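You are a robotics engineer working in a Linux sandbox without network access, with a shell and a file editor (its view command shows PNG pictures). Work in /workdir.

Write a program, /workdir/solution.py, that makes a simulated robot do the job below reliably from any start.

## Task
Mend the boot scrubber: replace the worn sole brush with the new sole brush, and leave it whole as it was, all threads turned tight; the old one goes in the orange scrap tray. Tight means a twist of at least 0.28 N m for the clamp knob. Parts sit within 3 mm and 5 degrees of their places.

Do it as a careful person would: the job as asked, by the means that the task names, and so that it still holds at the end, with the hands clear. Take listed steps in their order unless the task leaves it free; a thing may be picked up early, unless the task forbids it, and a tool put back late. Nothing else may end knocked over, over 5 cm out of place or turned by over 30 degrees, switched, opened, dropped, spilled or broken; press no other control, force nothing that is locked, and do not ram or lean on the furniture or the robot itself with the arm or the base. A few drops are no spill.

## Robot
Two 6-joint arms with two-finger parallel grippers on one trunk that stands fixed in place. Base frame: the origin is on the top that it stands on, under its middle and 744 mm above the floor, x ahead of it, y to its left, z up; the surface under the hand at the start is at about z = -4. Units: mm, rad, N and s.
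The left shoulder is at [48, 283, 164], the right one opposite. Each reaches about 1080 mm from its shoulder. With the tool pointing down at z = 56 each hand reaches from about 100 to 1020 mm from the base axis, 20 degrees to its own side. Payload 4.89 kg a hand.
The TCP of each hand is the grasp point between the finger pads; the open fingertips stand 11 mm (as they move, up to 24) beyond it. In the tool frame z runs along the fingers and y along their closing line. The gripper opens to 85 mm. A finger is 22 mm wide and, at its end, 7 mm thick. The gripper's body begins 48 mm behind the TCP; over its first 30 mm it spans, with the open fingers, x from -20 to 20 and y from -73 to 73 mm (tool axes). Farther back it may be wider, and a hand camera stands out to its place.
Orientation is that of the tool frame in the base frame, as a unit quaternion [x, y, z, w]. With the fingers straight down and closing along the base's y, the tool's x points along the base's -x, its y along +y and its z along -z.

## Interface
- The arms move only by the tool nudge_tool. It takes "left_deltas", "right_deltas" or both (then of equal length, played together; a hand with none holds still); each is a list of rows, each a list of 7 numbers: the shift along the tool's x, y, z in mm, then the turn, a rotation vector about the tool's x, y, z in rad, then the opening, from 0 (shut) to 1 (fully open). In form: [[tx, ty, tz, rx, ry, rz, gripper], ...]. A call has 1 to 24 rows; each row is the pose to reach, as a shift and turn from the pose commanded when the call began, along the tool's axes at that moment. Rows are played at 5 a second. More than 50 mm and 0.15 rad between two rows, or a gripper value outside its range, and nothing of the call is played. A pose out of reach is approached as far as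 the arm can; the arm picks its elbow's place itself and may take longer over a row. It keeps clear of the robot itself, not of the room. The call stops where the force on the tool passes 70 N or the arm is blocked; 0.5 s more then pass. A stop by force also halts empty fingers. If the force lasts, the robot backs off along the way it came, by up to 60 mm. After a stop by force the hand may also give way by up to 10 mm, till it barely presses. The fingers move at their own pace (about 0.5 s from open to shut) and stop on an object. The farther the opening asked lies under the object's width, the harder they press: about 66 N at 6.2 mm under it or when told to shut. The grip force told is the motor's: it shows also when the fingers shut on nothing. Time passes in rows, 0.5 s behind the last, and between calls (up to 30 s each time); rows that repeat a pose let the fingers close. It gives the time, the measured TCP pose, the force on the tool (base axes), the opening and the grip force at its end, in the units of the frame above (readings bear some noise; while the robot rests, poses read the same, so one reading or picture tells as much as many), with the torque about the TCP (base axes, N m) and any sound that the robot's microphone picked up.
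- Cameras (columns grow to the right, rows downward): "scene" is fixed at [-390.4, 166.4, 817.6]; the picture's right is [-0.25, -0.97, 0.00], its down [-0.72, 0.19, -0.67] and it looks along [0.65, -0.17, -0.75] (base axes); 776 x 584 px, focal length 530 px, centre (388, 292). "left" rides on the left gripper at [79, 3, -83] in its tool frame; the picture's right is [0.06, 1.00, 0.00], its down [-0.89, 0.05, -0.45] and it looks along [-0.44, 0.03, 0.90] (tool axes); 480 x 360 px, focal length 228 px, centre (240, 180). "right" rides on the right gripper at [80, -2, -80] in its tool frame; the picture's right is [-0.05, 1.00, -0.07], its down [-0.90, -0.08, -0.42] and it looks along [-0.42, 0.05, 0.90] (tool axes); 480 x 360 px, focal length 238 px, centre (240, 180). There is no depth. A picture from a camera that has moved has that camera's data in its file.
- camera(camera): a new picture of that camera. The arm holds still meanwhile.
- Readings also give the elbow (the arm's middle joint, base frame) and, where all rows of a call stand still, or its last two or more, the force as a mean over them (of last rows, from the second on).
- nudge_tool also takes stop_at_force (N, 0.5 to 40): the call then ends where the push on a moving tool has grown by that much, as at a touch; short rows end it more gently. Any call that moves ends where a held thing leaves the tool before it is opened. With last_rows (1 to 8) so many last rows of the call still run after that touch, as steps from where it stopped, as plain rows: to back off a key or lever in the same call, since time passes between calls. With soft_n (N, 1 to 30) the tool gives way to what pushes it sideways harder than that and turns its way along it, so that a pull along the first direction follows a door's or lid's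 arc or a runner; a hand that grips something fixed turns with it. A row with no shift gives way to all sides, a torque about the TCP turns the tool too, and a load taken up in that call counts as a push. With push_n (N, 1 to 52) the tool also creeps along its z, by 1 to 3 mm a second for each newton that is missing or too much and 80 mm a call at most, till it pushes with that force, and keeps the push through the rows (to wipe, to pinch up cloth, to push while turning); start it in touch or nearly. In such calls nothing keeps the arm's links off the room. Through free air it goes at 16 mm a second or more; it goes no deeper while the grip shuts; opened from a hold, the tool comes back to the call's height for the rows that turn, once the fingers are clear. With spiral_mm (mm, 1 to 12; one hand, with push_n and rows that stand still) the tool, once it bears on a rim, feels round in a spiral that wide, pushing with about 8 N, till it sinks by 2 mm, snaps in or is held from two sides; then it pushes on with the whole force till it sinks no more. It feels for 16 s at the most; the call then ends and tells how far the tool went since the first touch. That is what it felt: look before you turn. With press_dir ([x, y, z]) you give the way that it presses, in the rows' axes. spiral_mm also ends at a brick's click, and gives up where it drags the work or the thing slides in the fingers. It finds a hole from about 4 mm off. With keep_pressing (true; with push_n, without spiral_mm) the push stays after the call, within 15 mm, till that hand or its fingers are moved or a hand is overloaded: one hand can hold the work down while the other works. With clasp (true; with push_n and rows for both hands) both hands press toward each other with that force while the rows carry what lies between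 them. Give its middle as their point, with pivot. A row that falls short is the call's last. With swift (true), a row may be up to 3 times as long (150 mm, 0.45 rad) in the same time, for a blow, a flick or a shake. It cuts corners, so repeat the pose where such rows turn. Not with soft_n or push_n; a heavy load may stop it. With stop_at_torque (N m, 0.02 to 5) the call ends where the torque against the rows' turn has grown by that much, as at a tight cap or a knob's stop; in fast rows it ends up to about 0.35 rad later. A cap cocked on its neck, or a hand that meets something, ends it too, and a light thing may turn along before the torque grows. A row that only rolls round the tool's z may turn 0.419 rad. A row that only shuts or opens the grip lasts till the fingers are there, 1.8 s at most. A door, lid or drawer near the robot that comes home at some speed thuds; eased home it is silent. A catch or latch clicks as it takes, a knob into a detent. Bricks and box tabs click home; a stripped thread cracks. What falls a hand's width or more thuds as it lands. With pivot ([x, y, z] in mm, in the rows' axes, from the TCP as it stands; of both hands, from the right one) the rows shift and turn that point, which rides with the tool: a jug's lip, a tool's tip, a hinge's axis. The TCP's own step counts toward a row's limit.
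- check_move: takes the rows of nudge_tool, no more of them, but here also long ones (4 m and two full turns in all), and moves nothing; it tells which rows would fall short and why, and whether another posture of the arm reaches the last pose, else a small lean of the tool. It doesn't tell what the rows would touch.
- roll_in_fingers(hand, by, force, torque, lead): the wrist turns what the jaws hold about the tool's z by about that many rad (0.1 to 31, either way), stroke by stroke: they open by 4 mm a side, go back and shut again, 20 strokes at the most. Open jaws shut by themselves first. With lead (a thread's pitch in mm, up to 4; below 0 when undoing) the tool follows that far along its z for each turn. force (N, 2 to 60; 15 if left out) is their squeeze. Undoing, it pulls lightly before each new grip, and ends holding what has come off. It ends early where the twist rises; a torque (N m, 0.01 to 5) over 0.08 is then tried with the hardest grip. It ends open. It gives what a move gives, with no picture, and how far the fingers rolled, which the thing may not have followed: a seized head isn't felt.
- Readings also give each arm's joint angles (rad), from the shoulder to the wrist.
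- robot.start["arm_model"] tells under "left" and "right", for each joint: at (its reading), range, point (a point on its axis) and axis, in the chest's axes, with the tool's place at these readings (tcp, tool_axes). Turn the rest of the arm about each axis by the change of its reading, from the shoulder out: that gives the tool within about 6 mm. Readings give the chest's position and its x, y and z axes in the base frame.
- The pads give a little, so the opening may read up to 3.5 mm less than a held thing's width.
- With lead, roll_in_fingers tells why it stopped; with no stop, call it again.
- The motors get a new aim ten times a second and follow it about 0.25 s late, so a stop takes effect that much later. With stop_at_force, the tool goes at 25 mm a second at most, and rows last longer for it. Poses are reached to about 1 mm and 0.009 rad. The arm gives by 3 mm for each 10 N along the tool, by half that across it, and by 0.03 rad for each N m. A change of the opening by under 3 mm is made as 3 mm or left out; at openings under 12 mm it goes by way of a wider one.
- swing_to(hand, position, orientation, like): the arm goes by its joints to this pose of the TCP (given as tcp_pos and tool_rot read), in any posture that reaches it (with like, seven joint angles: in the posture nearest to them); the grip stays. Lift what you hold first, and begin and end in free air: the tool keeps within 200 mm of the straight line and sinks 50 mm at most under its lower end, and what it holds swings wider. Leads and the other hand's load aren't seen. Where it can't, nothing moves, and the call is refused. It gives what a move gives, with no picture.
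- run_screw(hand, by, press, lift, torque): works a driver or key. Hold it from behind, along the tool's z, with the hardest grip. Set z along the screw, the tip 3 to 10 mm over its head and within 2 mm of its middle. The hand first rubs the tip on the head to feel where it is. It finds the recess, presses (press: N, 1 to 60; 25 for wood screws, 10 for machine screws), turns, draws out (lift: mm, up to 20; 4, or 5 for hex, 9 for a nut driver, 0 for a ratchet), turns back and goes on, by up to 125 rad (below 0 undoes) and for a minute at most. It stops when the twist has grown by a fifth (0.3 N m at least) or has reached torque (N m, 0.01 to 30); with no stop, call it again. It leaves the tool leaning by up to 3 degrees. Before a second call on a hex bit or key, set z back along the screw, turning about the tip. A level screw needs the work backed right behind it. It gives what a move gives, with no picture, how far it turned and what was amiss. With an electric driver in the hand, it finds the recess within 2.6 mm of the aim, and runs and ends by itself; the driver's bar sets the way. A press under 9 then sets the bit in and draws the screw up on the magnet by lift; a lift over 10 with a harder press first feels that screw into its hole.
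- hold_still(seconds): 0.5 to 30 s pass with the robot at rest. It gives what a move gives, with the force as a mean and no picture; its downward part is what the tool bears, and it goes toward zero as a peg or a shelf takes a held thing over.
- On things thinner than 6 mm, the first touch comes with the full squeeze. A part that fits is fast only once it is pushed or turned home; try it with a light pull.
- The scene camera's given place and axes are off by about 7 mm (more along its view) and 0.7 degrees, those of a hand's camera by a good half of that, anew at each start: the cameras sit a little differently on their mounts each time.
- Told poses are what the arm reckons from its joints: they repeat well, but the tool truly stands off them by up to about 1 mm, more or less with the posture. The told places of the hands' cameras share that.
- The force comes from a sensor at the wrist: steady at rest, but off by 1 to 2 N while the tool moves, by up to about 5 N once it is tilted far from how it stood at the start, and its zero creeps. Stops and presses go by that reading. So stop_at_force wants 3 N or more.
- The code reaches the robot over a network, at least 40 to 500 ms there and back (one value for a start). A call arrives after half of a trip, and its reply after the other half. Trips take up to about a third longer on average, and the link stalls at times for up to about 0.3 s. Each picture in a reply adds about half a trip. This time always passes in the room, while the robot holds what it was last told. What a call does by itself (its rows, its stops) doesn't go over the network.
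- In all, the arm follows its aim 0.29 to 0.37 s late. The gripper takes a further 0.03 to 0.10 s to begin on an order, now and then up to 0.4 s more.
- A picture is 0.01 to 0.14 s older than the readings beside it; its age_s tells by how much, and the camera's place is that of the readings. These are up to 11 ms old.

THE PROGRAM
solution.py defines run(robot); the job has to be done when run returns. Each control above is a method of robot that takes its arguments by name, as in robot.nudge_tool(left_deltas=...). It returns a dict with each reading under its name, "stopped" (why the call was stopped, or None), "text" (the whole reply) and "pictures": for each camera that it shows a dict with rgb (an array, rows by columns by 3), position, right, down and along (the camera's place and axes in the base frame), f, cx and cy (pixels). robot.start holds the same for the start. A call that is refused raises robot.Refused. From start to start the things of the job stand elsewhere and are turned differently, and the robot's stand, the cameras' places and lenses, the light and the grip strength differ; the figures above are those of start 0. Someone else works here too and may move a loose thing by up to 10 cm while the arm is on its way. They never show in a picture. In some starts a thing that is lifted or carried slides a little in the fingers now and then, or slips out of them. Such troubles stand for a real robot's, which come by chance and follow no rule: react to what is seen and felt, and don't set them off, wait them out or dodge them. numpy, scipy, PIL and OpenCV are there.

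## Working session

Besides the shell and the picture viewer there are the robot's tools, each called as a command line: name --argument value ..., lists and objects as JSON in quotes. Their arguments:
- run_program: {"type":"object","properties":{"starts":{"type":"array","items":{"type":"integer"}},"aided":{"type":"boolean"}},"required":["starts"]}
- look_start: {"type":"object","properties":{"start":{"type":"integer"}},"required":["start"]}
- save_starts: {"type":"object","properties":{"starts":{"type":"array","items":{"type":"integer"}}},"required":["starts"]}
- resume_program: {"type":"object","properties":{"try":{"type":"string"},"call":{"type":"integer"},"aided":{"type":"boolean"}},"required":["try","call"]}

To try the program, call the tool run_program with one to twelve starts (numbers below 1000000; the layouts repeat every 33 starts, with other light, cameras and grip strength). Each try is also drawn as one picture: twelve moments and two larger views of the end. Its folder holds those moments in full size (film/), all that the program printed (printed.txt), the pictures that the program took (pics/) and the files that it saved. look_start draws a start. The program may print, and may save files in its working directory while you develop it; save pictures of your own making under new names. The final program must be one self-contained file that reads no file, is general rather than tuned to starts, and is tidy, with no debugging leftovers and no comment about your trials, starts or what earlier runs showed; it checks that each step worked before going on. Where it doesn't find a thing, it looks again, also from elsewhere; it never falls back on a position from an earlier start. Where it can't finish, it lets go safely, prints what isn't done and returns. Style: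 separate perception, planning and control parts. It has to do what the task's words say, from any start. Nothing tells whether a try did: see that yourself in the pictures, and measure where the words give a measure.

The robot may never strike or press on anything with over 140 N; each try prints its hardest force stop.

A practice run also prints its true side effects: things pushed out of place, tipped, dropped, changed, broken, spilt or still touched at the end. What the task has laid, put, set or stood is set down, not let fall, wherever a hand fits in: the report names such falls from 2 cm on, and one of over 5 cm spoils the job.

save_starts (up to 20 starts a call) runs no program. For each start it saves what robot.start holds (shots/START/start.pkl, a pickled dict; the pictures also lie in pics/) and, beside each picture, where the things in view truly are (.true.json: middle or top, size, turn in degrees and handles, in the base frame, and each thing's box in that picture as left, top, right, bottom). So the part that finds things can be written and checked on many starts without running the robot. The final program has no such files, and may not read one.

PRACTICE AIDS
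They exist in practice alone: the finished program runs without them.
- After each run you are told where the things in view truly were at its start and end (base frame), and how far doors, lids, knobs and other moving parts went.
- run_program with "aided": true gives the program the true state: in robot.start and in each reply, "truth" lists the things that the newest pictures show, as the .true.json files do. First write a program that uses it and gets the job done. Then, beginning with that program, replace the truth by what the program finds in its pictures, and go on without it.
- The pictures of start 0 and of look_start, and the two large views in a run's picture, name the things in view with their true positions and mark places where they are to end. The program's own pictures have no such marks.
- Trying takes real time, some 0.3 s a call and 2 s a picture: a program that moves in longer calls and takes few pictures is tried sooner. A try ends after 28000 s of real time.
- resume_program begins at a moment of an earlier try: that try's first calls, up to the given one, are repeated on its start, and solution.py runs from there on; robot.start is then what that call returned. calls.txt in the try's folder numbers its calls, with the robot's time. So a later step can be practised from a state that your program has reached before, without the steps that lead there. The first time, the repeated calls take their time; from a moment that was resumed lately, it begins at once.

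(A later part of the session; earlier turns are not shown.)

```bash
cd /workdir && cat src/c_perception.py src/c_search.py
```

```text
# =============================================================================
# Perception
# =============================================================================

# Each colour against the table's, as logarithms of brightness, red over green
# and green over blue: first the usual values, then how widely they vary.
COLOURS = {
    "table": ((-0.05, 0.0, 0.0), (0.22, 0.018, 0.018)),
    "steel": ((0.05, -0.042, -0.105), (0.24, 0.025, 0.038)),
    "grey": ((-0.85, -0.05, -0.1), (0.3, 0.04, 0.055)),
    "black": ((-1.6, 0.0, -0.03), (0.4, 0.05, 0.06)),
    "worn": ((-0.9, 0.03, 0.03), (0.25, 0.035, 0.045)),
    "green": ((-0.95, -0.22, -0.03), (0.3, 0.055, 0.04)),
    "orange": ((-0.4, 0.5, 0.48), (0.27, 0.11, 0.15)),
    "red": ((-1.5, 0.52, 0.08), (0.45, 0.2, 0.12)),
    "wood": ((-0.22, 0.13, 0.21), (0.28, 0.045, 0.06)),
}
COLOUR_INDEX = {name: index for index, name in enumerate(COLOURS)}
COLOUR_INDEX.update(bristle=COLOUR_INDEX["black"], robot=COLOUR_INDEX["black"], brass=COLOUR_INDEX["wood"])
SHARPNESS = {"bristle": 0.03, "red": 0.03, "brass": 0.03, "robot": 0.0}
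TONES = np.array([[1 / 3, 1 / 3, 1 / 3], [1, -1, 0], [0, 1, -1]], np.float32)


def colour_shares(image, table_colour):
    """For every colour, how likely each pixel is to show it."""
    smooth = cv2.GaussianBlur(image, (0, 0), 0.9)
    logs, burnt = np.log(smooth / table_colour + 0.06).astype(np.float32), smooth > 249
    odds = []
    for usual, spread in COLOURS.values():
        excess = logs - np.linalg.solve(TONES, np.float32(usual))
        excess = np.where(burnt, np.maximum.reduce(cv2.split(excess))[..., None], excess)
        misfit = cv2.transform(excess, TONES / np.float32(spread)[:, None])
        odds.append((1 + np.einsum("ijk,ijk->ij", misfit, misfit) / 6) ** -4.5 / np.float32(np.prod(spread)))
    odds = np.array(odds)
    return odds / (odds.sum(0) + 1.0)


def blocked(eye, rays, spheres, reach=np.inf):
    """Which of the rays from the eye meet one of the spheres within the reach."""
    offsets = spheres[:, :3] - eye
    room = (offsets ** 2).sum(1) - spheres[:, 3] ** 2
    along = rays @ offsets[room > 0].T
    return ((along > np.sqrt(room[room > 0])) & (along < np.asarray(reach)[..., None])).any(-1)


def cast(solids, eye, rays):
    """How far each ray gets, and the index of the solid that it meets (-1 for none)."""
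    entries = np.array([np.full(rays.shape[:-1], 1e9)] + [solid.entry(eye, rays) for solid in solids])
    return entries.min(0), entries.argmin(0) - 1


@dataclass(eq=False)
class Lens:
    """What has been learnt about a hand camera: the table's colour in it, and its error of place."""
    table_colour: np.ndarray = field(default_factory=lambda: np.full(3, 200.0))
    error: np.ndarray = field(default_factory=lambda: np.zeros(6))

    def learn_table(self, views):
        """Take the commonest bright tint on the ground before the robot for the table's."""
        ground = grid(np.arange(80, 480, 6), np.arange(-400, 400, 6), 0)
        pixels = np.concatenate([view.read(view.blurred, view.project(ground))[view.sees(ground)] for view in views])
        pixels = pixels[(pixels.min(1) > 100) & (pixels.max(1) < 250)]
        if len(pixels) < 100:
            raise Trouble("a hand camera does not show the table")
        tints = np.log(pixels) @ TONES[1:].T
        counts, *bins = np.histogram2d(*tints.T, bins=100, range=[(-0.5, 0.5)] * 2)
        peak = np.unravel_index(ndimage.gaussian_filter(counts, 1).argmax(), counts.shape)
        commonest = [edges[index] + 0.005 for edges, index in zip(bins, peak)]
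        self.table_colour = np.median(pixels[np.linalg.norm(tints - commonest, axis=1) < 0.025], 0)

    def exposed(self, pixels):
        """The table's colour at the exposure that these pixels have."""
        offsets = np.log((pixels + 1) / self.table_colour) @ TONES[1:].T
        table = (np.linalg.norm(offsets, axis=1) < 0.025) & (pixels.max(1) > 125)
        if table.mean() < 0.03:
            return self.table_colour
        return self.table_colour * np.percentile(pixels[table].mean(1), 55) / self.table_colour.mean()


class View:
    """One picture of a hand camera, with the robot's own body masked out."""

    def __init__(self, picture, lens, tool, opening, body):
        axes = np.column_stack([picture[name] for name in ("right", "down", "along")])
        self.told = pose(picture["position"], Rotation.from_matrix(axes).as_matrix())
        self.focal, self.centre = picture["f"], np.array([picture["cx"], picture["cy"]]) - 0.5
        self.lens, self.tool, self.opening = lens, tool, opening
        self.image = np.asarray(picture["rgb"], np.float32)
        self.blurred = cv2.blur(self.image, (5, 5))
        rows, columns = self.image.shape[:2]
        rays = self.rays(np.stack(np.meshgrid(np.arange(1, columns, 3), np.arange(1, rows, 3)), -1))
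        gripper = [replace(solid, half=solid.half + 2).placed(tool) for solid in gripper_solids(opening)]
        clear = ~blocked(self.eye, rays, body) & (cast(gripper, self.eye, rays)[1] < 0)
        self.clear = np.pad(cv2.resize(np.float32(clear), (columns, rows))[2:-2, 2:-2] > 0.9, 2)

    @cached_property
    def shares(self):
        return colour_shares(self.image, self.lens.exposed(self.blurred[::3, ::3][self.clear[::3, ::3]]))

    @property
    def camera(self):
        return self.told @ pose(self.lens.error[:3], turn(self.lens.error[3:]))

    @property
    def eye(self):
        return self.camera[:3, 3]

    def project(self, points):
        local = apply(inverse(self.camera), points)
        return self.centre + self.focal * local[..., :2] / np.maximum(local[..., 2:], 1e-3)

    def rays(self, pixels):
        flat = (pixels - self.centre) / self.focal
        return unit(np.concatenate([flat, np.ones_like(flat[..., :1])], -1)) @ self.camera[:3, :3].T

    def read(self, layers, pixels, index=None):
        """The values at the nearest pixels of a map, or of the indexed ones among several."""
        columns = np.clip(pixels[..., 0] + 0.5, 0, self.clear.shape[1] - 1).astype(int)
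        rows = np.clip(pixels[..., 1] + 0.5, 0, self.clear.shape[0] - 1).astype(int)
        return layers[rows, columns] if index is None else layers[index, rows, columns]

    def sees(self, points, solids=()):
        """Which points are in the picture, hidden neither by the robot nor by the solids."""
        offsets = points - self.eye
        free = cast(solids, self.eye, unit(offsets))[0] > np.linalg.norm(offsets, axis=-1) - 0.6
        return free & self.read(self.clear, self.project(points))


class Outline:
    """The places in a view where a thing's colour should give way to another."""

    def __init__(self, view, thing, others, spacing=5.0):
        self.view, self.masked = view, thing.kind != "fingers"
        eye, own = view.eye, thing.solids()
        solids = own + [solid for other in others for solid in other.solids()]
        stride = spacing * np.linalg.norm(thing.frame[:3, 3] - eye) / view.focal
        edges = [solid.edges(eye, stride) for solid in own]
        points, ways = (np.concatenate(part) for part in zip(*edges))
        source = np.repeat(np.arange(len(own)), [len(edge[0]) for edge in edges])
        pixels = view.project(points)
        normals = unit(view.project(points + ways) - pixels)[:, ::-1] * [1, -1]
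        reach, met = cast(solids, eye, view.rays(pixels + np.reshape([0, -0.7, 0.7], (3, 1, 1)) * normals))
        colours = np.array([COLOUR_INDEX[solid.colour] for solid in solids] + [COLOUR_INDEX["table"]])
        sharpness = np.array([SHARPNESS.get(solid.colour, 1.0) for solid in own])[source]
        flipped = met[2] == source
        inner, outer = colours[source], colours[np.where(flipped, met[1], met[2])]
        keep = (flipped != (met[1] == source)) & (inner != outer) & (sharpness > 0)
        keep &= reach[0] > np.linalg.norm(points - eye, axis=1) - 0.6
        self.points, self.normals = points[keep], np.where(flipped[:, None], -normals, normals)[keep]
        self.inner, self.outer, self.sharpness = inner[keep], outer[keep], sharpness[keep]

    def contrast(self, pixels, gap):
        """How well the colours to both sides of the pixels agree (up to 1), and where they can be seen."""
        view, inside, outside = self.view, pixels - gap * self.normals, pixels + gap * self.normals
        seen = view.read(view.clear, inside) & view.read(view.clear, outside) | (not self.masked)
        inner, outer = (view.read(view.shares, inside, colour) - view.read(view.shares, outside, colour)
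                        for colour in (self.inner, self.outer))
        return (0.7 * inner - 0.3 * outer) * seen, seen

    def measure(self, reach):
        """How many pixels out along its normal each edge really lies, and how much that counts."""
        steps = np.arange(-reach - 2, reach + 2.1, 0.5)
        pixels = self.view.project(self.points) + steps[:, None, None] * self.normals
        along = self.normals[:, ::-1] * [1, -1]
        profile = sum(cv2.remap(self.view.image, np.float32(pixels + k * along), None, cv2.INTER_LINEAR)
                      for k in (-1.5, 0, 1.5)) / 3
        slope = np.linalg.norm(ndimage.gaussian_filter1d(profile, 1.0, axis=0, order=1), axis=-1)
        contrast = np.maximum(self.contrast(pixels, 2.0)[0], 0)
        best = (contrast * np.sqrt(slope) * np.exp(-0.3 * (steps[:, None] / reach) ** 2))[4:-4].argmax(0) + 4
        window, each = best + np.arange(-3, 4)[:, None], np.arange(len(best))
        peak = np.maximum(slope[window, each] - 0.5 * slope[window, each].max(0), 1e-6)
        return (steps[window] * peak).sum(0) / peak.sum(0), np.clip(2.5 * contrast[best, each] - 0.25, 0, 1)


def support(views, thing, others):
    """The share of a thing's visible outline that the views bear out, and how many samples say so."""
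    borne = seen = 0
    for view in views:
        outline = Outline(view, thing, others)
        if len(outline.points):
            visible = outline.contrast(view.project(outline.points), 2.0)[1] * np.maximum(outline.sharpness, 0.3)
            borne, seen = borne + outline.measure(2)[1] @ visible, seen + visible.sum()
    return borne / max(seen, 1), seen


@dataclass
class Freedom:
    """How far some things may be off, together: in shift, turn and size, about a pivot."""
    things: list
    pivot: np.ndarray
    shift: tuple = (0, 0, 0)
    spin: tuple = (0, 0, 0)
    size: float = 0.0

    def __post_init__(self):
        self.spread = np.array([*self.shift, *self.spin, self.size], float)
        self.change = np.zeros(7)

    def motion(self, points):
        """How the points move for each of the seven ways, per unit of its spread."""
        axes, arms = self.pivot[:3, :3].T, points - self.pivot[:3, 3]
        return np.stack([*(axis + 0 * arms for axis in axes), *(np.cross(axis, arms) for axis in axes), arms], -1) * self.spread

    def move(self, step):
        self.change += step
        step = step * self.spread
        moved = self.pivot @ pose(step[:3], turn(step[3:6]))
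        for thing in self.things:
            local = inverse(self.pivot) @ thing.frame
            thing.frame = moved @ shifted(local, local[:3, 3] * step[6])
            thing.scale = thing.scale * (1 + step[6])
        self.pivot = moved


LENS_SPREAD = np.array([2.5, 2.5, 4.0, 0.006, 0.006, 0.006])


def refine(views, freedoms, others=(), reaches=(8, 5, 3, 2, 2), calibrate=False):
    """Move the things till their outlines lie on the edges in the views; if asked, correct the cameras too."""
    things = list(dict.fromkeys(thing for freedom in freedoms for thing in freedom.things))
    scenery = things + [other for other in others if other not in things]
    lenses = list(dict.fromkeys(view.lens for view in views)) if calibrate else []
    for reach in reaches:
        known = np.concatenate([freedom.change for freedom in freedoms] + [lens.error / LENS_SPREAD for lens in lenses])
        rows, offsets, weights = [np.zeros((0, len(known)))], [[]], [[]]
        for view in views:
            fingers = [Thing("fingers", view.tool)] * (calibrate and view.opening > FULL_OPENING - 1)
            for thing in things + fingers:
                outline = Outline(view, thing, [other for other in scenery if other is not thing])
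                if not len(outline.points):
                    continue
                local = apply(inverse(view.camera), outline.points)
                inward = -(outline.normals * local[:, :2]).sum(1) / local[:, 2]
                in_camera = view.focal / local[:, 2:] * np.column_stack([outline.normals, inward])
                in_base = in_camera @ view.camera[:3, :3].T
                rows.append(np.hstack(
                    [np.einsum("ni,nij->nj", in_base, f.motion(outline.points)) * (thing in f.things) for f in freedoms]
                    + [np.hstack([-in_camera, np.cross(in_camera, local)]) * LENS_SPREAD * (lens is view.lens) for lens in lenses]))
                offset, weight = outline.measure(reach)
                offsets.append(offset)
                weights.append(weight * outline.sharpness)
        rows, offsets, weights = np.concatenate(rows), np.concatenate(offsets), np.concatenate(weights)
        step = np.zeros(len(known))
        for tolerance in np.geomspace(reach, reach / 4, 6):
            trust = weights / (1 + ((offsets - rows @ step) / tolerance) ** 2)
            step = np.linalg.solve(rows.T * trust @ rows + np.eye(len(known)), rows.T @ (trust * offsets) - known)
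        for index, freedom in enumerate(freedoms):
            freedom.move(step[7 * index:7 * index + 7])
        for lens, part in zip(lenses, step[7 * len(freedoms):].reshape(-1, 6)):
            lens.error = lens.error + part * LENS_SPREAD


def sweep(views, thing, others, radius, step, yaws):
    """The best match among the thing's poses within the radius and at these turns."""
    steps = np.arange(-(radius // step), radius // step + 1) * step
    shifts = grid(steps, steps, 0).reshape(-1, 1, 3)
    best = (-np.inf, thing)
    for yaw in yaws:
        guess, scores = thing.turned(yaw), np.zeros(len(shifts))
        for view in views:
            outline = Outline(view, guess, others, spacing=7)
            gap = max(2.0, 0.9 * step * view.focal / np.linalg.norm(guess.frame[:3, 3] - view.eye))
            contrast, seen = outline.contrast(view.project(outline.points + shifts), gap)
            scores += (contrast - 0.15 * seen).sum(1)
        scores = ndimage.gaussian_filter(scores.reshape(len(steps), -1), 0.6, mode="nearest").ravel()
        if scores.max() > best[0]:
            best = (scores.max(), guess.at(shifted(guess.frame, shifts[scores.argmax(), 0])))
    return best[1]


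class Ground:
    """A map of the table: where it is bare, and how far it reaches."""
    CELL = 5.0

    def __init__(self, views, height):
        self.height = height
        self.points = grid(np.arange(-350, 1000, self.CELL), np.arange(-950, 950, self.CELL), height)
        plain = np.zeros(self.points.shape[:2], bool)
        for view in views:
            table = (view.shares[COLOUR_INDEX["table"]] > 0.7) & (view.blurred.min(-1) < 248) & view.clear
            plain |= view.read(ndimage.binary_erosion(table), view.project(self.points))
        patches, count = ndimage.label(ndimage.binary_opening(plain, iterations=2))
        ahead = (np.abs(self.points[..., 0] - 300) < 200) & (np.abs(self.points[..., 1]) < 350)
        self.bare = np.isin(patches, np.flatnonzero(np.bincount(patches[ahead], minlength=count + 1)[1:] > 100) + 1)
        if not self.bare.any():
            raise Trouble("the table was not found")
        hull = cv2.convexHull(np.float32(self.points[self.bare][:, :2]))[:, 0]
        sides = hull - np.roll(hull, 1, 0)
        yaws = np.radians(np.arange(-45, 45, 0.5))
        askew = wrapped(np.arctan2(sides[:, 1], sides[:, 0]) - yaws[:, None], np.pi / 2)
        axes = turn(Z * yaws[(np.exp(-(askew / 0.04) ** 2) @ np.linalg.norm(sides, axis=1)).argmax()])[:, :2]
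        square = self.points @ axes
        low, high = square[self.bare].min(0), square[self.bare].max(0)
        self.top = ((square >= low) & (square <= high)).all(-1)
        self.backward, self.wall = axes[:, 0], high[0]

    def cells(self, points):
        cells = np.rint((points[..., :2] - self.points[0, 0, :2]) / self.CELL).astype(np.int32)
        return tuple(np.moveaxis(np.clip(cells, 0, np.int32(self.bare.shape) - 1), -1, 0))

    def footprints(self, things):
        covered = np.zeros(self.bare.shape, np.uint8)
        for solid in (solid for thing in things for solid in thing.solids()):
            cv2.fillConvexPoly(covered, cv2.convexHull(np.column_stack(self.cells(solid.lattice(1e3))[::-1])), 1)
        return covered > 0

    def room(self, free):
        return ndimage.distance_transform_edt(free) * self.CELL

    def spots_coloured(self, views, colours, height, width, others):
        """Places on the table, best first, over which these colours show and no known thing explains them."""
        points = self.points[::2, ::2] + height * Z
        solids = [replace(solid, half=solid.half + 4) for other in others for solid in other.solids()]
        inside = ndimage.binary_dilation(self.top[::2, ::2], iterations=6)
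        shares, count = np.zeros((len(colours), *inside.shape)), np.full(inside.shape, 0.3)
        for view in views:
            valid = inside & view.sees(points)
            valid[valid] = cast(solids, view.eye, unit(points[valid] - view.eye))[1] < 0
            shares += [valid * view.read(view.shares, view.project(points), COLOUR_INDEX[colour]) for colour in colours]
            count += valid
        heat = ndimage.gaussian_filter(shares / count, (0, *[width / (2 * self.CELL)] * 2)).prod(0) ** (1 / len(colours))
        peaks = (heat == ndimage.maximum_filter(heat, 7)) & (heat > max(0.01, 0.25 * heat.max()))
        return (points - height * Z)[peaks][np.argsort(-heat[peaks])]


@dataclass
class Looks:
    """How to tell a kind of thing from afar."""
    colours: tuple
    height: float
    width: float
    radius: float
    period: float
    turns: int

    @property
    def yaws(self):
        return np.arange(self.turns) * self.period / self.turns

    @property
    def step(self):
        return 2 + self.width / 7


LOOKS = {
    "leaflet": Looks(("steel", "steel", "green"), 130, 70, 220, 2 * np.pi, 48),
    "scrubber": Looks(("black", "steel", "wood"), 60, 50, 110, 2 * np.pi, 36),
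    "tray": Looks(("orange",), 20, 40, 90, np.pi, 18),
    "new brush": Looks(("red",), 25, 25, 70, np.pi, 18),
    "worn brush": Looks(("black", "worn"), 20, 25, 70, np.pi, 18),
    "frame": Looks(("steel",), 3, 50, 110, 2 * np.pi, 36),
    "side brush": Looks(("wood",), 40, 25, 60, 2 * np.pi, 30),
    "knob": Looks(("grey",), 18, 12, 25, np.pi / 3, 4),
}

# How far a part can be shifted and turned from its seat while it is on the base.
PLAY = {
    "worn brush": ((0.5, 0.5, 0.2), (0, 0, 0.005)),
    "new brush": ((0.5, 0.5, 0.2), (0, 0, 0.005)),
    "frame": ((1, 1, 0.2), (0, 0, 0.01)),
    "side brush": ((1, 1, 0.2), (0, 0, 0.05)),
    "knob": ((0.3, 0.3, 2), (0, 0, 0.3)),
}
TABLE_HEIGHT = -4.0
```

```bash
cd /workdir && cat src/c_tracking.py src/d_kinematics.py src/d_planner.py
```

```text
def merit(views, thing, others):
    """How strongly the views speak for a thing; not above zero if they don't."""
    share, count = support(views, thing, others)
    return (share - 0.5) * count - 6


class Scene:
    """What stands where: the table, the things on it, and those of them that make up the scrubber."""

    def __init__(self, views):
        for lens in {view.lens for view in views}:
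            lens.learn_table([view for view in views if view.lens is lens])
        self.ground = Ground(views, TABLE_HEIGHT)
        self.things = [Thing("mast", np.eye(4))]
        leaflet, scrubber = Thing("leaflet", np.eye(4)), Thing("scrubber", np.eye(4))
        self.discover(views, leaflet, size=0.05)
        if not self.discover(views, scrubber, size=0.05):
            raise Trouble("the scrubber was not found")
        refine(views, [Freedom([scrubber], scrubber.frame, (20, 20, 8), (0, 0, 0.2), 0.05)], self.things,
               (14, 10, 6, 4, 3), calibrate=True)
        self.things.remove(scrubber)
        self.base = replace(scrubber, kind="base")
        self.assembly = [self.base] + [Thing(kind, np.eye(4), scrubber.scale, seat) for kind, seat in SEATS]
        for part in self.assembly[1:]:
            part.frame = self.seat_of(part)
        self.things += self.assembly
        self.ground.points[..., 2] = self.ground.height = self.base.frame[2, 3]

    def seat_of(self, part):
        return self.base.frame @ pose(part.seat[:3, 3] * self.base.scale, part.seat[:3, :3])

    def besides(self, thing):
        return [other for other in self.things if other is not thing]

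    def remove(self, thing):
        self.things = self.besides(thing)
        self.assembly = [part for part in self.assembly if part is not thing]

    def add(self, thing, frame):
        thing.frame = frame
        self.things = self.besides(thing) + [thing]

    def adopt_best(self, views, thing, guesses, size=0.0, held=()):
        """Refine the guesses and move the thing to the best one, if that is good enough."""
        others = self.besides(thing) + list(held)
        for guess in guesses:
            pivot = pose(np.append(guess.middle[:2], guess.frame[2, 3]))
            refine(views, [Freedom([guess], pivot, (20, 20, 0.3), (0, 0, 0.2), size)], others, (10, 7, 5, 3, 2))
        merits = [merit(views, guess, others) for guess in guesses]
        if max(merits, default=0) <= 0:
            return False
        best = guesses[np.argmax(merits)]
        thing.scale = best.scale
        self.add(thing, min(best.alike(), key=lambda frame: gap_between(frame, thing.frame)[1]))
        return True

    def hints(self, views, thing):
        looks = LOOKS[thing.kind]
        return self.ground.spots_coloured(views, looks.colours, looks.height, looks.width, self.besides(thing))[:3]

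    def discover(self, views, thing, size=0.0):
        """Look for a thing all over the table."""
        looks, guesses = LOOKS[thing.kind], []
        for spot in self.hints(views, thing):
            yaws = looks.yaws
            if thing.kind in ("leaflet", "scrubber"):
                yaws = yaws[np.sin(yaws - np.arctan2(spot[1], spot[0])) < 0]
            guesses.append(sweep(views, thing.laid(spot, np.eye(3)), self.besides(thing), looks.radius, looks.step, yaws))
        return self.adopt_best(views, thing, guesses, size)

    def track(self, views, thing, held=()):
        """Look for a thing where it was last seen, and round about."""
        if thing in self.assembly:
            self.track_assembly(views)
            return merit(views, thing, self.besides(thing)) > 0
        looks = LOOKS[thing.kind]
        moved = sweep(views, thing, self.besides(thing) + list(held), 110, looks.step, looks.yaws)
        return self.adopt_best(views, thing, [replace(thing), moved], held=held)

    def track_assembly(self, views, held=(), calibrate=False):
        """Refit the base with the parts on it, each of which has some play."""
        size, rise = (0.02, 5) if calibrate else (0, 0.3)
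        freedoms = [Freedom(self.assembly, self.base.frame, (3, 3, rise), (0, 0, 0.02), size)]
        for part in self.assembly[1:]:
            if part.kind == "knob":
                part.frame = sweep(views, part, self.besides(part), 0, 1, LOOKS["knob"].yaws).frame
            freedoms.append(Freedom([part], part.frame, *PLAY[part.kind]))
        refine(views, freedoms, self.things + list(held), calibrate=calibrate)
        if calibrate:
            self.ground.points[..., 2] = self.ground.height = self.base.frame[2, 3]

    def track_held(self, view, thing):
        """Refit a thing that may have slid or turned between the pads."""
        refine([view], [Freedom([thing], view.tool, (5, 0.5, 3), (0.01, 0.1, 0.01))], self.things, (12, 8, 5, 3, 2))
        return merit([view], thing, self.things) > 0

    def hiding_places(self, views):
        """The middles of the largest parts of the table that none of the views shows."""
        ground = self.ground
        hidden = ground.top & ~ground.footprints(self.things)
        solids = [solid for thing in self.things for solid in thing.solids()]
        for view in views:
            hidden[hidden] = ~view.sees(ground.points[hidden] + 10 * Z, solids)
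        room = ground.room(hidden)
        peaks = (room == ndimage.maximum_filter(room, 31)) & (room > 12)
        return ground.points[peaks][np.argsort(-room[peaks])]



# =============================================================================
# Planning
# =============================================================================

def hand_spheres(opening):
    """The gripper and its camera as spheres (x, y, z, radius) in the tool frame."""
    tip, half = fingertip_reach(opening), opening / 2
    finger = [(x, half + 3.8, tip - 4, 3.9) for x in (-7, 7)]
    finger += [(x, half + 6.7, tip - back, 6.7) for x in (-4.5, 4.5) for back in (13, 24, 35)]
    finger += [(x, half + 8, tip - 47, 10) for x in (-10, 10)]
    finger += [(0, half + 23, tip - 54, 13), (0, 0.6 * half + 36, -54, 14), (0, 0.25 * half + 47, -72, 18),
               (0, 0.4 * half + 16, -62, 20)]
    body = [(0, 0, -75, 24), (0, 0, -100, 40), (0, 0, -130, 42), (55, 0, -115, 20), (84, -9, -92, 24), (84, 9, -92, 24)]
    return np.concatenate([finger, np.multiply(finger, (1, -1, 1, 1)), body])


def sphere_gaps(moving, still):
    """For each set of moving spheres, the least gap to the still ones."""
    distances = np.linalg.norm(moving[..., :, None, :3] - still[..., None, :, :3], axis=-1)
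    return (distances - moving[..., :, None, 3] - still[..., None, :, 3]).min((-1, -2))


class Kinematics:
    """One arm in its elbow-up posture.

    A posture is (heading, shoulder, elbow, wrist slope, lean, roll).  Between
    two postures with the tool upright, a straight line keeps it upright.
    """
    LIMIT_MARGIN = 0.11
    COLUMN, UPPER_ARM, FOREARM, LINKS = 3, 15, 31, 38

    def __init__(self, model, chest):
        points = np.array(model["point"], float) + chest
        across = np.array(model["axis"][1], float)

        def in_plane(vector):
            return float(np.linalg.norm(vector - across * (vector @ across)))

        self.base = points[0]
        self.sign = np.sign(self.base[1])
        self.upper = in_plane(points[3] - points[1])
        self.fore = in_plane(points[4] - points[3])
        self.offset = abs((points[5] - points[0]) @ across)
        self.wrist = abs((points[6] - points[5]) @ np.array(model["axis"][5]))
        self.hand = abs((np.array(model["tcp"]) + chest - points[5]) @ np.array(model["axis"][6]))
        self.limits = np.array(model["range"], float)[[0, 1, 3, 4, 6]] + [self.LIMIT_MARGIN, -self.LIMIT_MARGIN]

    def _axes(self, heading):
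        zero = np.zeros_like(heading)
        return (np.stack([np.cos(heading), np.sin(heading), zero], -1),
                self.sign * np.stack([np.sin(heading), -np.cos(heading), zero], -1))

    def solve(self, tools):
        """Postures for an array of tool poses, and which of them are in reach."""
        tools = np.asarray(tools).reshape(-1, 4, 4)
        along = tools[:, :3, 2]
        centre = tools[:, :3, 3] - self.hand * along - self.base
        radius = np.maximum(np.hypot(centre[:, 0], centre[:, 1]), 1e-6)
        heading = wrapped(np.arctan2(centre[:, 1], centre[:, 0])
                          + self.sign * np.arcsin(np.minimum(self.offset / radius, 1)))
        ahead, inward = self._axes(heading)
        slope = np.arctan2((along * ahead).sum(1), -along[:, 2])
        lean = np.arcsin(np.clip((along * inward).sum(1), -1, 1))
        out = (centre * ahead).sum(1) - self.wrist * np.cos(slope)
        up = centre[:, 2] - self.wrist * np.sin(slope)
        cosine = (out ** 2 + up ** 2 - self.upper ** 2 - self.fore ** 2) / (2 * self.upper * self.fore)
        elbow = np.arccos(np.clip(cosine, -1, 1))
        shoulder = np.arctan2(out, up) - np.arctan2(self.fore * np.sin(elbow), self.upper + self.fore * np.cos(elbow))
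        link = ahead * np.cos(slope)[:, None] + Z * np.sin(slope)[:, None]
        roll = np.arctan2((link * tools[:, :3, 1]).sum(1), -(link * tools[:, :3, 0]).sum(1))
        joints = np.stack([heading, shoulder, elbow, shoulder + elbow + slope, roll], -1)
        reached = ((joints >= self.limits[:, 0]) & (joints <= self.limits[:, 1])).all(1)
        reached &= (radius > self.offset + 20) & (np.abs(lean) < 1.2) & (elbow > 0.3)
        return np.stack([heading, shoulder, elbow, slope, lean, roll], -1), reached

    def _chain(self, postures):
        heading, shoulder, elbow, slope, lean, roll = (a[:, None] for a in np.reshape(postures, (-1, 6)).T)
        ahead, inward = self._axes(heading[:, 0])
        knee = self.base + self.upper * (ahead * np.sin(shoulder) + Z * np.cos(shoulder))
        wrist = knee + self.fore * (ahead * np.sin(shoulder + elbow) + Z * np.cos(shoulder + elbow))
        link = ahead * np.cos(slope) + Z * np.sin(slope)
        centre = wrist + self.offset * inward + self.wrist * link
        along = (ahead * np.sin(slope) - Z * np.cos(slope)) * np.cos(lean) + inward * np.sin(lean)
        x_axis = -link * np.cos(roll) - np.cross(along, link) * np.sin(roll)
        tools = np.tile(np.eye(4), (len(ahead), 1, 1))
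        tools[:, :3] = np.stack([x_axis, np.cross(along, x_axis), along, centre + self.hand * along], -1)
        return inward, knee, wrist, centre, tools

    def tools(self, postures):
        return self._chain(postures)[-1]

    def spheres(self, postures, carried):
        """For each posture the spheres of the links, followed by the carried ones (given in the tool frame)."""
        inward, knee, wrist, centre, tools = self._chain(postures)
        base, along = self.base + 0 * knee, tools[:, :3, 2]
        links = [(base - 130 * Z, base, 3, 72), (base + 50 * inward, base + 155 * inward, 3, 64),
                 (base + 138 * inward, knee + 138 * inward, 9, 54), (knee + 25 * inward, knee + 150 * inward, 3, 62),
                 (knee + 7 * inward, wrist + 7 * inward, 10, 43), (wrist - 13 * inward, wrist + 90 * inward, 3, 45),
                 (wrist + self.offset * inward, centre, 3, 47), (centre - 20 * along, centre + 85 * along, 4, 43)]
        balls = [np.concatenate([start + (end - start) * t, np.full((len(knee), 1), radius)], 1)
                 for start, end, count, radius in links for t in np.linspace(0, 1, count)]
        centres = np.einsum("pij,nj->pni", tools[:, :3, :3], carried[:, :3]) + tools[:, None, :3, 3]
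        return np.hstack([np.stack(balls, 1), np.dstack([centres, np.tile(carried[:, 3], (len(tools), 1))])])



@dataclass
class Handling:
    """How a kind of part is moved: its weight, the height from which it is approached, and how deep it sits."""
    weight: float
    hover: float
    depth: float


HANDLING = {
    "knob": Handling(0.5, 50, STUD_TOP - KNOB_SEAT),
    "side brush": Handling(5.5, 125, STUD_TOP - BLOCK_SEAT),
    "frame": Handling(3.5, 135, STUD_TOP - FRAME_SEAT),
    "worn brush": Handling(2.5, 100, FRAME_SEAT - POCKET_FLOOR),
    "new brush": Handling(2.5, 100, FRAME_SEAT - POCKET_FLOOR),
}


@dataclass
class Grip:
    """A way to hold a thing: the tool's pose in the thing's frame, the width between the pads, and how awkward it is."""
    tool: np.ndarray
    width: float
    cost: float

    @property
    def opening(self):
        return self.width + 13


def grips_of(thing):
    """The ways to take an upright part from above."""
    scale = thing.scale

    def grip(x, y, tips, width, yaw, pitch, cost):
        rotation = pointing_down(yaw, pitch)
        lowest = np.array([x, y, tips + 11 * abs(np.sin(pitch))])
        return Grip(pose(lowest - rotation[:, 2] * fingertip_reach(width), rotation), width, cost)

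    if thing.kind == "knob":
        return [grip(0, 0, 6 * scale, 39 * scale, yaw, 0, 0) for yaw in np.arange(12) * np.pi / 6]
    if thing.kind == "side brush":
        return [grip(0, 0, 63 * scale + 3, 38 * scale, yaw, pitch, 400 * abs(pitch))
                for yaw in (-np.pi / 2, np.pi / 2) for pitch in (0, 0.25, -0.25)]
    if thing.kind == "frame":
        return [grip(x * scale, -68.5 * scale, 9 * scale, 3 * scale, yaw, pitch, 3 * abs(x) + 400 * abs(pitch))
                for x in (0, -16, 16, -32, 32, -48, 48) for yaw in (0, np.pi) for pitch in (0, 0.3, -0.3)]
    return [grip(x, 0, 2.5, 52 * scale, yaw, pitch, 5 * abs(x) + 400 * abs(pitch - 0.25))
            for x in (0, -20, 20) for yaw in (0, np.pi) for pitch in (0.25, 0, 0.5, -0.25)]


@dataclass
class Transfer:
    """A plan to move a part: which arm takes it how, and where it goes."""
    arm: object
    grip: Grip
    target: np.ndarray


class Planner:
    """Finds grips, places and routes that keep the arms clear of the scene and of each other."""
    TRAVEL_GAP = 14.0

    def __init__(self, scene, arms):
        self.scene, self.arms = scene, arms

    def rival(self, arm):
        return next(other for other in self.arms if other is not arm)

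    def clearance(self, arm, tools, opening, load=None, touching=(), rival=None):
        """The least free gap at each tool pose.  The load (a thing in the tool frame) may meet the touching things."""
        kinematics, ground = arm.kinematics, self.scene.ground
        balls, reached = arm.spheres(tools, opening, load)
        bare = kinematics.LINKS + len(hand_spheres(opening))
        if rival is None:
            rival = self.rival(arm).body()[:kinematics.COLUMN]
        gaps = [np.where(reached, np.inf, -np.inf), sphere_gaps(balls, rival) - 25,
                sphere_gaps(balls[:, kinematics.FOREARM:bare], balls[:, :kinematics.UPPER_ARM]) - 28,
                sphere_gaps(balls[:, kinematics.LINKS:], balls[:, :kinematics.FOREARM]) - 10]
        balls[:, :kinematics.LINKS, 3] += 10
        balls = balls[:, kinematics.COLUMN:]
        bare -= kinematics.COLUMN
        gaps.append((ground.wall - 10 - balls[..., :3] @ ground.backward - balls[..., 3]).min(1))
        gaps.append((balls[..., 2] - balls[..., 3] - ground.height)[:, :bare if touching else None].min(1))
        for thing in self.scene.things:
            near = balls[:, :bare] if thing in touching else balls
            gaps += [(solid.distance(near[..., :3]) - near[..., 3]).min(1) for solid in thing.solids()]
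        return np.min(gaps, 0)

    def can_dip(self, arm, tool, hover, opening, load=None, touching=()):
        """Whether the hand can come straight down to this pose."""
        tools = [shifted(tool, rise * Z) for rise in np.linspace(0, hover, 9)]
        return all(self.clearance(arm, some, opening, load, touching).min() > 0.5 for some in (tools[:1], tools[1:]))

    def effort(self, arm, tool):
        """How unwelcome a pose is to an arm: far from its base, near its wrist's limit, or close to its own upper arm."""
        roll = arm.kinematics.solve(tool)[0][0, 5]
        balls = arm.spheres(tool, FULL_OPENING)[0][0]
        squeeze = sphere_gaps(balls[Kinematics.LINKS:], balls[:Kinematics.UPPER_ARM])
        return (0.5 * np.linalg.norm(tool[:2, 3] - arm.kinematics.base[:2]) + 20 * abs(roll) + 300 * max(0, abs(roll) - 2.5)
                + 3 * max(0, 70 - squeeze))

    def pickups(self, part, arms):
        """The arms and grips that can lift the part where it is, the best first."""
        options = [(self.effort(arm, part.frame @ grip.tool) + grip.cost, arm, grip) for arm in arms for grip in grips_of(part)]
        touching = [part] + (self.scene.assembly if part in self.scene.assembly else self.scene.things[1:])
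        for _, arm, grip in sorted(options, key=lambda option: option[0]):
            if self.can_dip(arm, part.frame @ grip.tool, HANDLING[part.kind].hover, grip.opening,
                            part.at(inverse(grip.tool)), touching):
                yield arm, grip

    def delivery(self, arm, part, grip, targets, touching):
        """The first of the targets to which the arm can bring the part with this grip."""
        things, self.scene.things = self.scene.things, self.scene.besides(part)
        reached = arm.kinematics.solve([target @ grip.tool for target in targets])[1]
        found = next((target for target in itertools.compress(targets, reached) if self.can_dip(
            arm, target @ grip.tool, HANDLING[part.kind].hover, grip.opening - 4, part.at(inverse(grip.tool)), [part, *touching])), None)
        self.scene.things = things
        return found

    def transfer(self, part, targets, touching=()):
        for arm, grip in self.pickups(part, self.arms):
            target = self.delivery(arm, part, grip, targets, touching)
            if target is not None:
                return Transfer(arm, grip, target)
        return None

    def parking(self, part, near):
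        """Poses on the bare table with room around them, the best first."""
        ground = self.scene.ground
        spaces = ground.room(~ground.footprints(self.scene.besides(part))), ground.room(ground.bare), ground.room(ground.top)
        spots = ground.points[::5, ::5][ground.bare[::5, ::5]]
        options = []
        for yaw in np.arange(12) * np.pi / 6:
            laid = part.laid(np.zeros(3), turn(yaw * Z))
            apart, bare, inland = (space[ground.cells(spots[:, None] + laid.points(30))].min(1) for space in spaces)
            costs = np.linalg.norm(spots - near, axis=1) + 6 * np.maximum(75 - apart, 0) + 4 * np.maximum(70 - inland, 0)
            costs += 25 * abs(wrapped(yaw - yaw_of(part.frame)))
            options += [(costs[k], shifted(laid.frame, spots[k])) for k in np.flatnonzero((apart > 20) & (bare > 0) & (inland > 25))]
        options.sort(key=lambda option: option[0])
        return [options[k][1] for k in np.unique(np.geomspace(1, len(options) + 1, 150).astype(int))[:-1] - 1]

    def roll_range(self, arm, centre, opening):
        """The widest range of yaws, half a turn at most, through which the upright hand can roll about a point."""
        yaws = yaw_of(arm.kinematics.tools(arm.kinematics.solve(pose(centre, pointing_down(0)))[0] * [1, 1, 1, 1, 1, 0])[0])
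        yaws = yaws + np.pi + np.arange(-28, 29) / 10
        free = self.clearance(arm, [pose(centre + 4 * Z, pointing_down(yaw)) for yaw in yaws], opening) > 6
        room = ndimage.distance_transform_edt(np.pad(free, 1))[1:-1]
        half = min((room.max() - 1) / 10, 1.5)
        return yaws[room.argmax()] - half, yaws[room.argmax()] + half

    def route(self, arm, goal, opening, rival):
        """Tool poses that lead to the goal: up, round by the joints, and down.  None if there is no free way."""
        def least(tools):
            return self.clearance(arm, tools, opening, arm.load, rival=rival).min()

        def swing(first, second):
            ends = arm.kinematics.solve([first, second])[0]
            sweep_length = np.abs(ends[1] - ends[0]) @ [700, 500, 400, 300, 300, 150]
            return list(arm.kinematics.tools(np.linspace(*ends, int(sweep_length / 18) + 2)))

        start, chance = arm.aim, np.random.default_rng(0)
        top = max(start[2, 3], goal[2, 3])
        heights = [None] + [height for height in top + np.array([0, 40, 90, 150, 230, 320]) if height < max(top + 1, 480)]
        allowed = [min(self.TRAVEL_GAP, least([end]) - 2) for end in (start, goal)]
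        for detours in (0, 25):
            for height in heights:
                first, last = (end if height is None else shifted(end, (height - end[2, 3]) * Z) for end in (start, goal))
                up, down = straight_line(start, first, 15), straight_line(last, goal, 15)
                needed = min(self.TRAVEL_GAP, least([first, last]) - 2)
                if needed < 2 or least(up) < allowed[0] or least(down) < allowed[1]:
                    continue
                direct = swing(first, last)
                vias = [shifted(direct[len(direct) // 2], chance.normal(0, (130, 130, 40))) @ flat_pose(0, 0, 0, chance.normal(0, 0.8))
                        for _ in range(detours)]
                ways = (swing(first, via) + swing(via, last) for via in vias if least([via]) > needed) if detours else [direct]
                for way in ways:
                    if least(way[::4]) >= needed and least(way) >= needed:
                        return [up, way, down]
        return None

    def rests(self, arm):
        """Poses in which an arm waits, high up and more and more out of the way."""
        base, sign = arm.kinematics.base, arm.kinematics.sign
        for bearing in sign * np.array([-0.2, 0.3, 0.8, 1.3, 1.8]):
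            rest = pose(np.append(base[:2], 400) + turn(bearing * Z) @ (300 * X), pointing_down(bearing - sign * np.pi / 2))
            if self.clearance(arm, [rest], FULL_OPENING, arm.load).min() > self.TRAVEL_GAP:
                yield rest

    def journey(self, arm, goal, opening, reserved):
        """Routes for the other arm, which has to stay out of the reserved spheres, and then for this one."""
        other = self.rival(arm)
        for rest in [other.aim, *self.rests(other)]:
            waiting = other.spheres(rest, other.opening, other.load)[0][0]
            if sphere_gaps(waiting, reserved) < 40:
                continue
            aside = [] if rest is other.aim else self.route(other, rest, other.opening, arm.body())
            legs = None if aside is None else self.route(arm, goal, opening, waiting)
            if legs is not None:
                return aside, legs
        return None

    def viewpoints(self, arms, target, distance, yaws=np.arange(8) * np.pi / 4):
        """Arms and tool poses from which a hand camera sees the surroundings of a point, the best first."""
        around = target + 8 * Z + grid((-60, 0, 60), (-60, 0, 60), 0).reshape(-1, 3)
        solids = [solid for thing in self.scene.things for solid in thing.solids()]
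        options = []
        for arm, yaw, pitch, scale in itertools.product(arms, yaws, (0.2, 0.55, -0.1), (1, 1.3)):
            rotation = pointing_down(yaw, pitch)
            eye = target - rotation @ unit(np.array([-0.3, 0, 0.95])) * distance * scale
            tool = pose(eye - rotation @ (80, 0, -81), rotation)
            if self.clearance(arm, [tool], FULL_OPENING).min() > self.TRAVEL_GAP:
                rays, reach = unit(around - eye), np.linalg.norm(around - eye, axis=1)
                own = arm.spheres(tool, FULL_OPENING)[0][0, :Kinematics.FOREARM]
                hidden = blocked(eye, rays, own, reach) | (cast(solids, eye, rays)[0] < reach - 60)
                cost = 1500 * hidden.mean() + 300 * (scale + abs(pitch - 0.2)) + self.effort(arm, tool)
                options.append((cost, arm, tool, np.column_stack([np.linspace(eye, target, 8), np.linspace(0, 30, 8)])))
        return [option[1:] for option in sorted(options, key=lambda option: option[0])]
```

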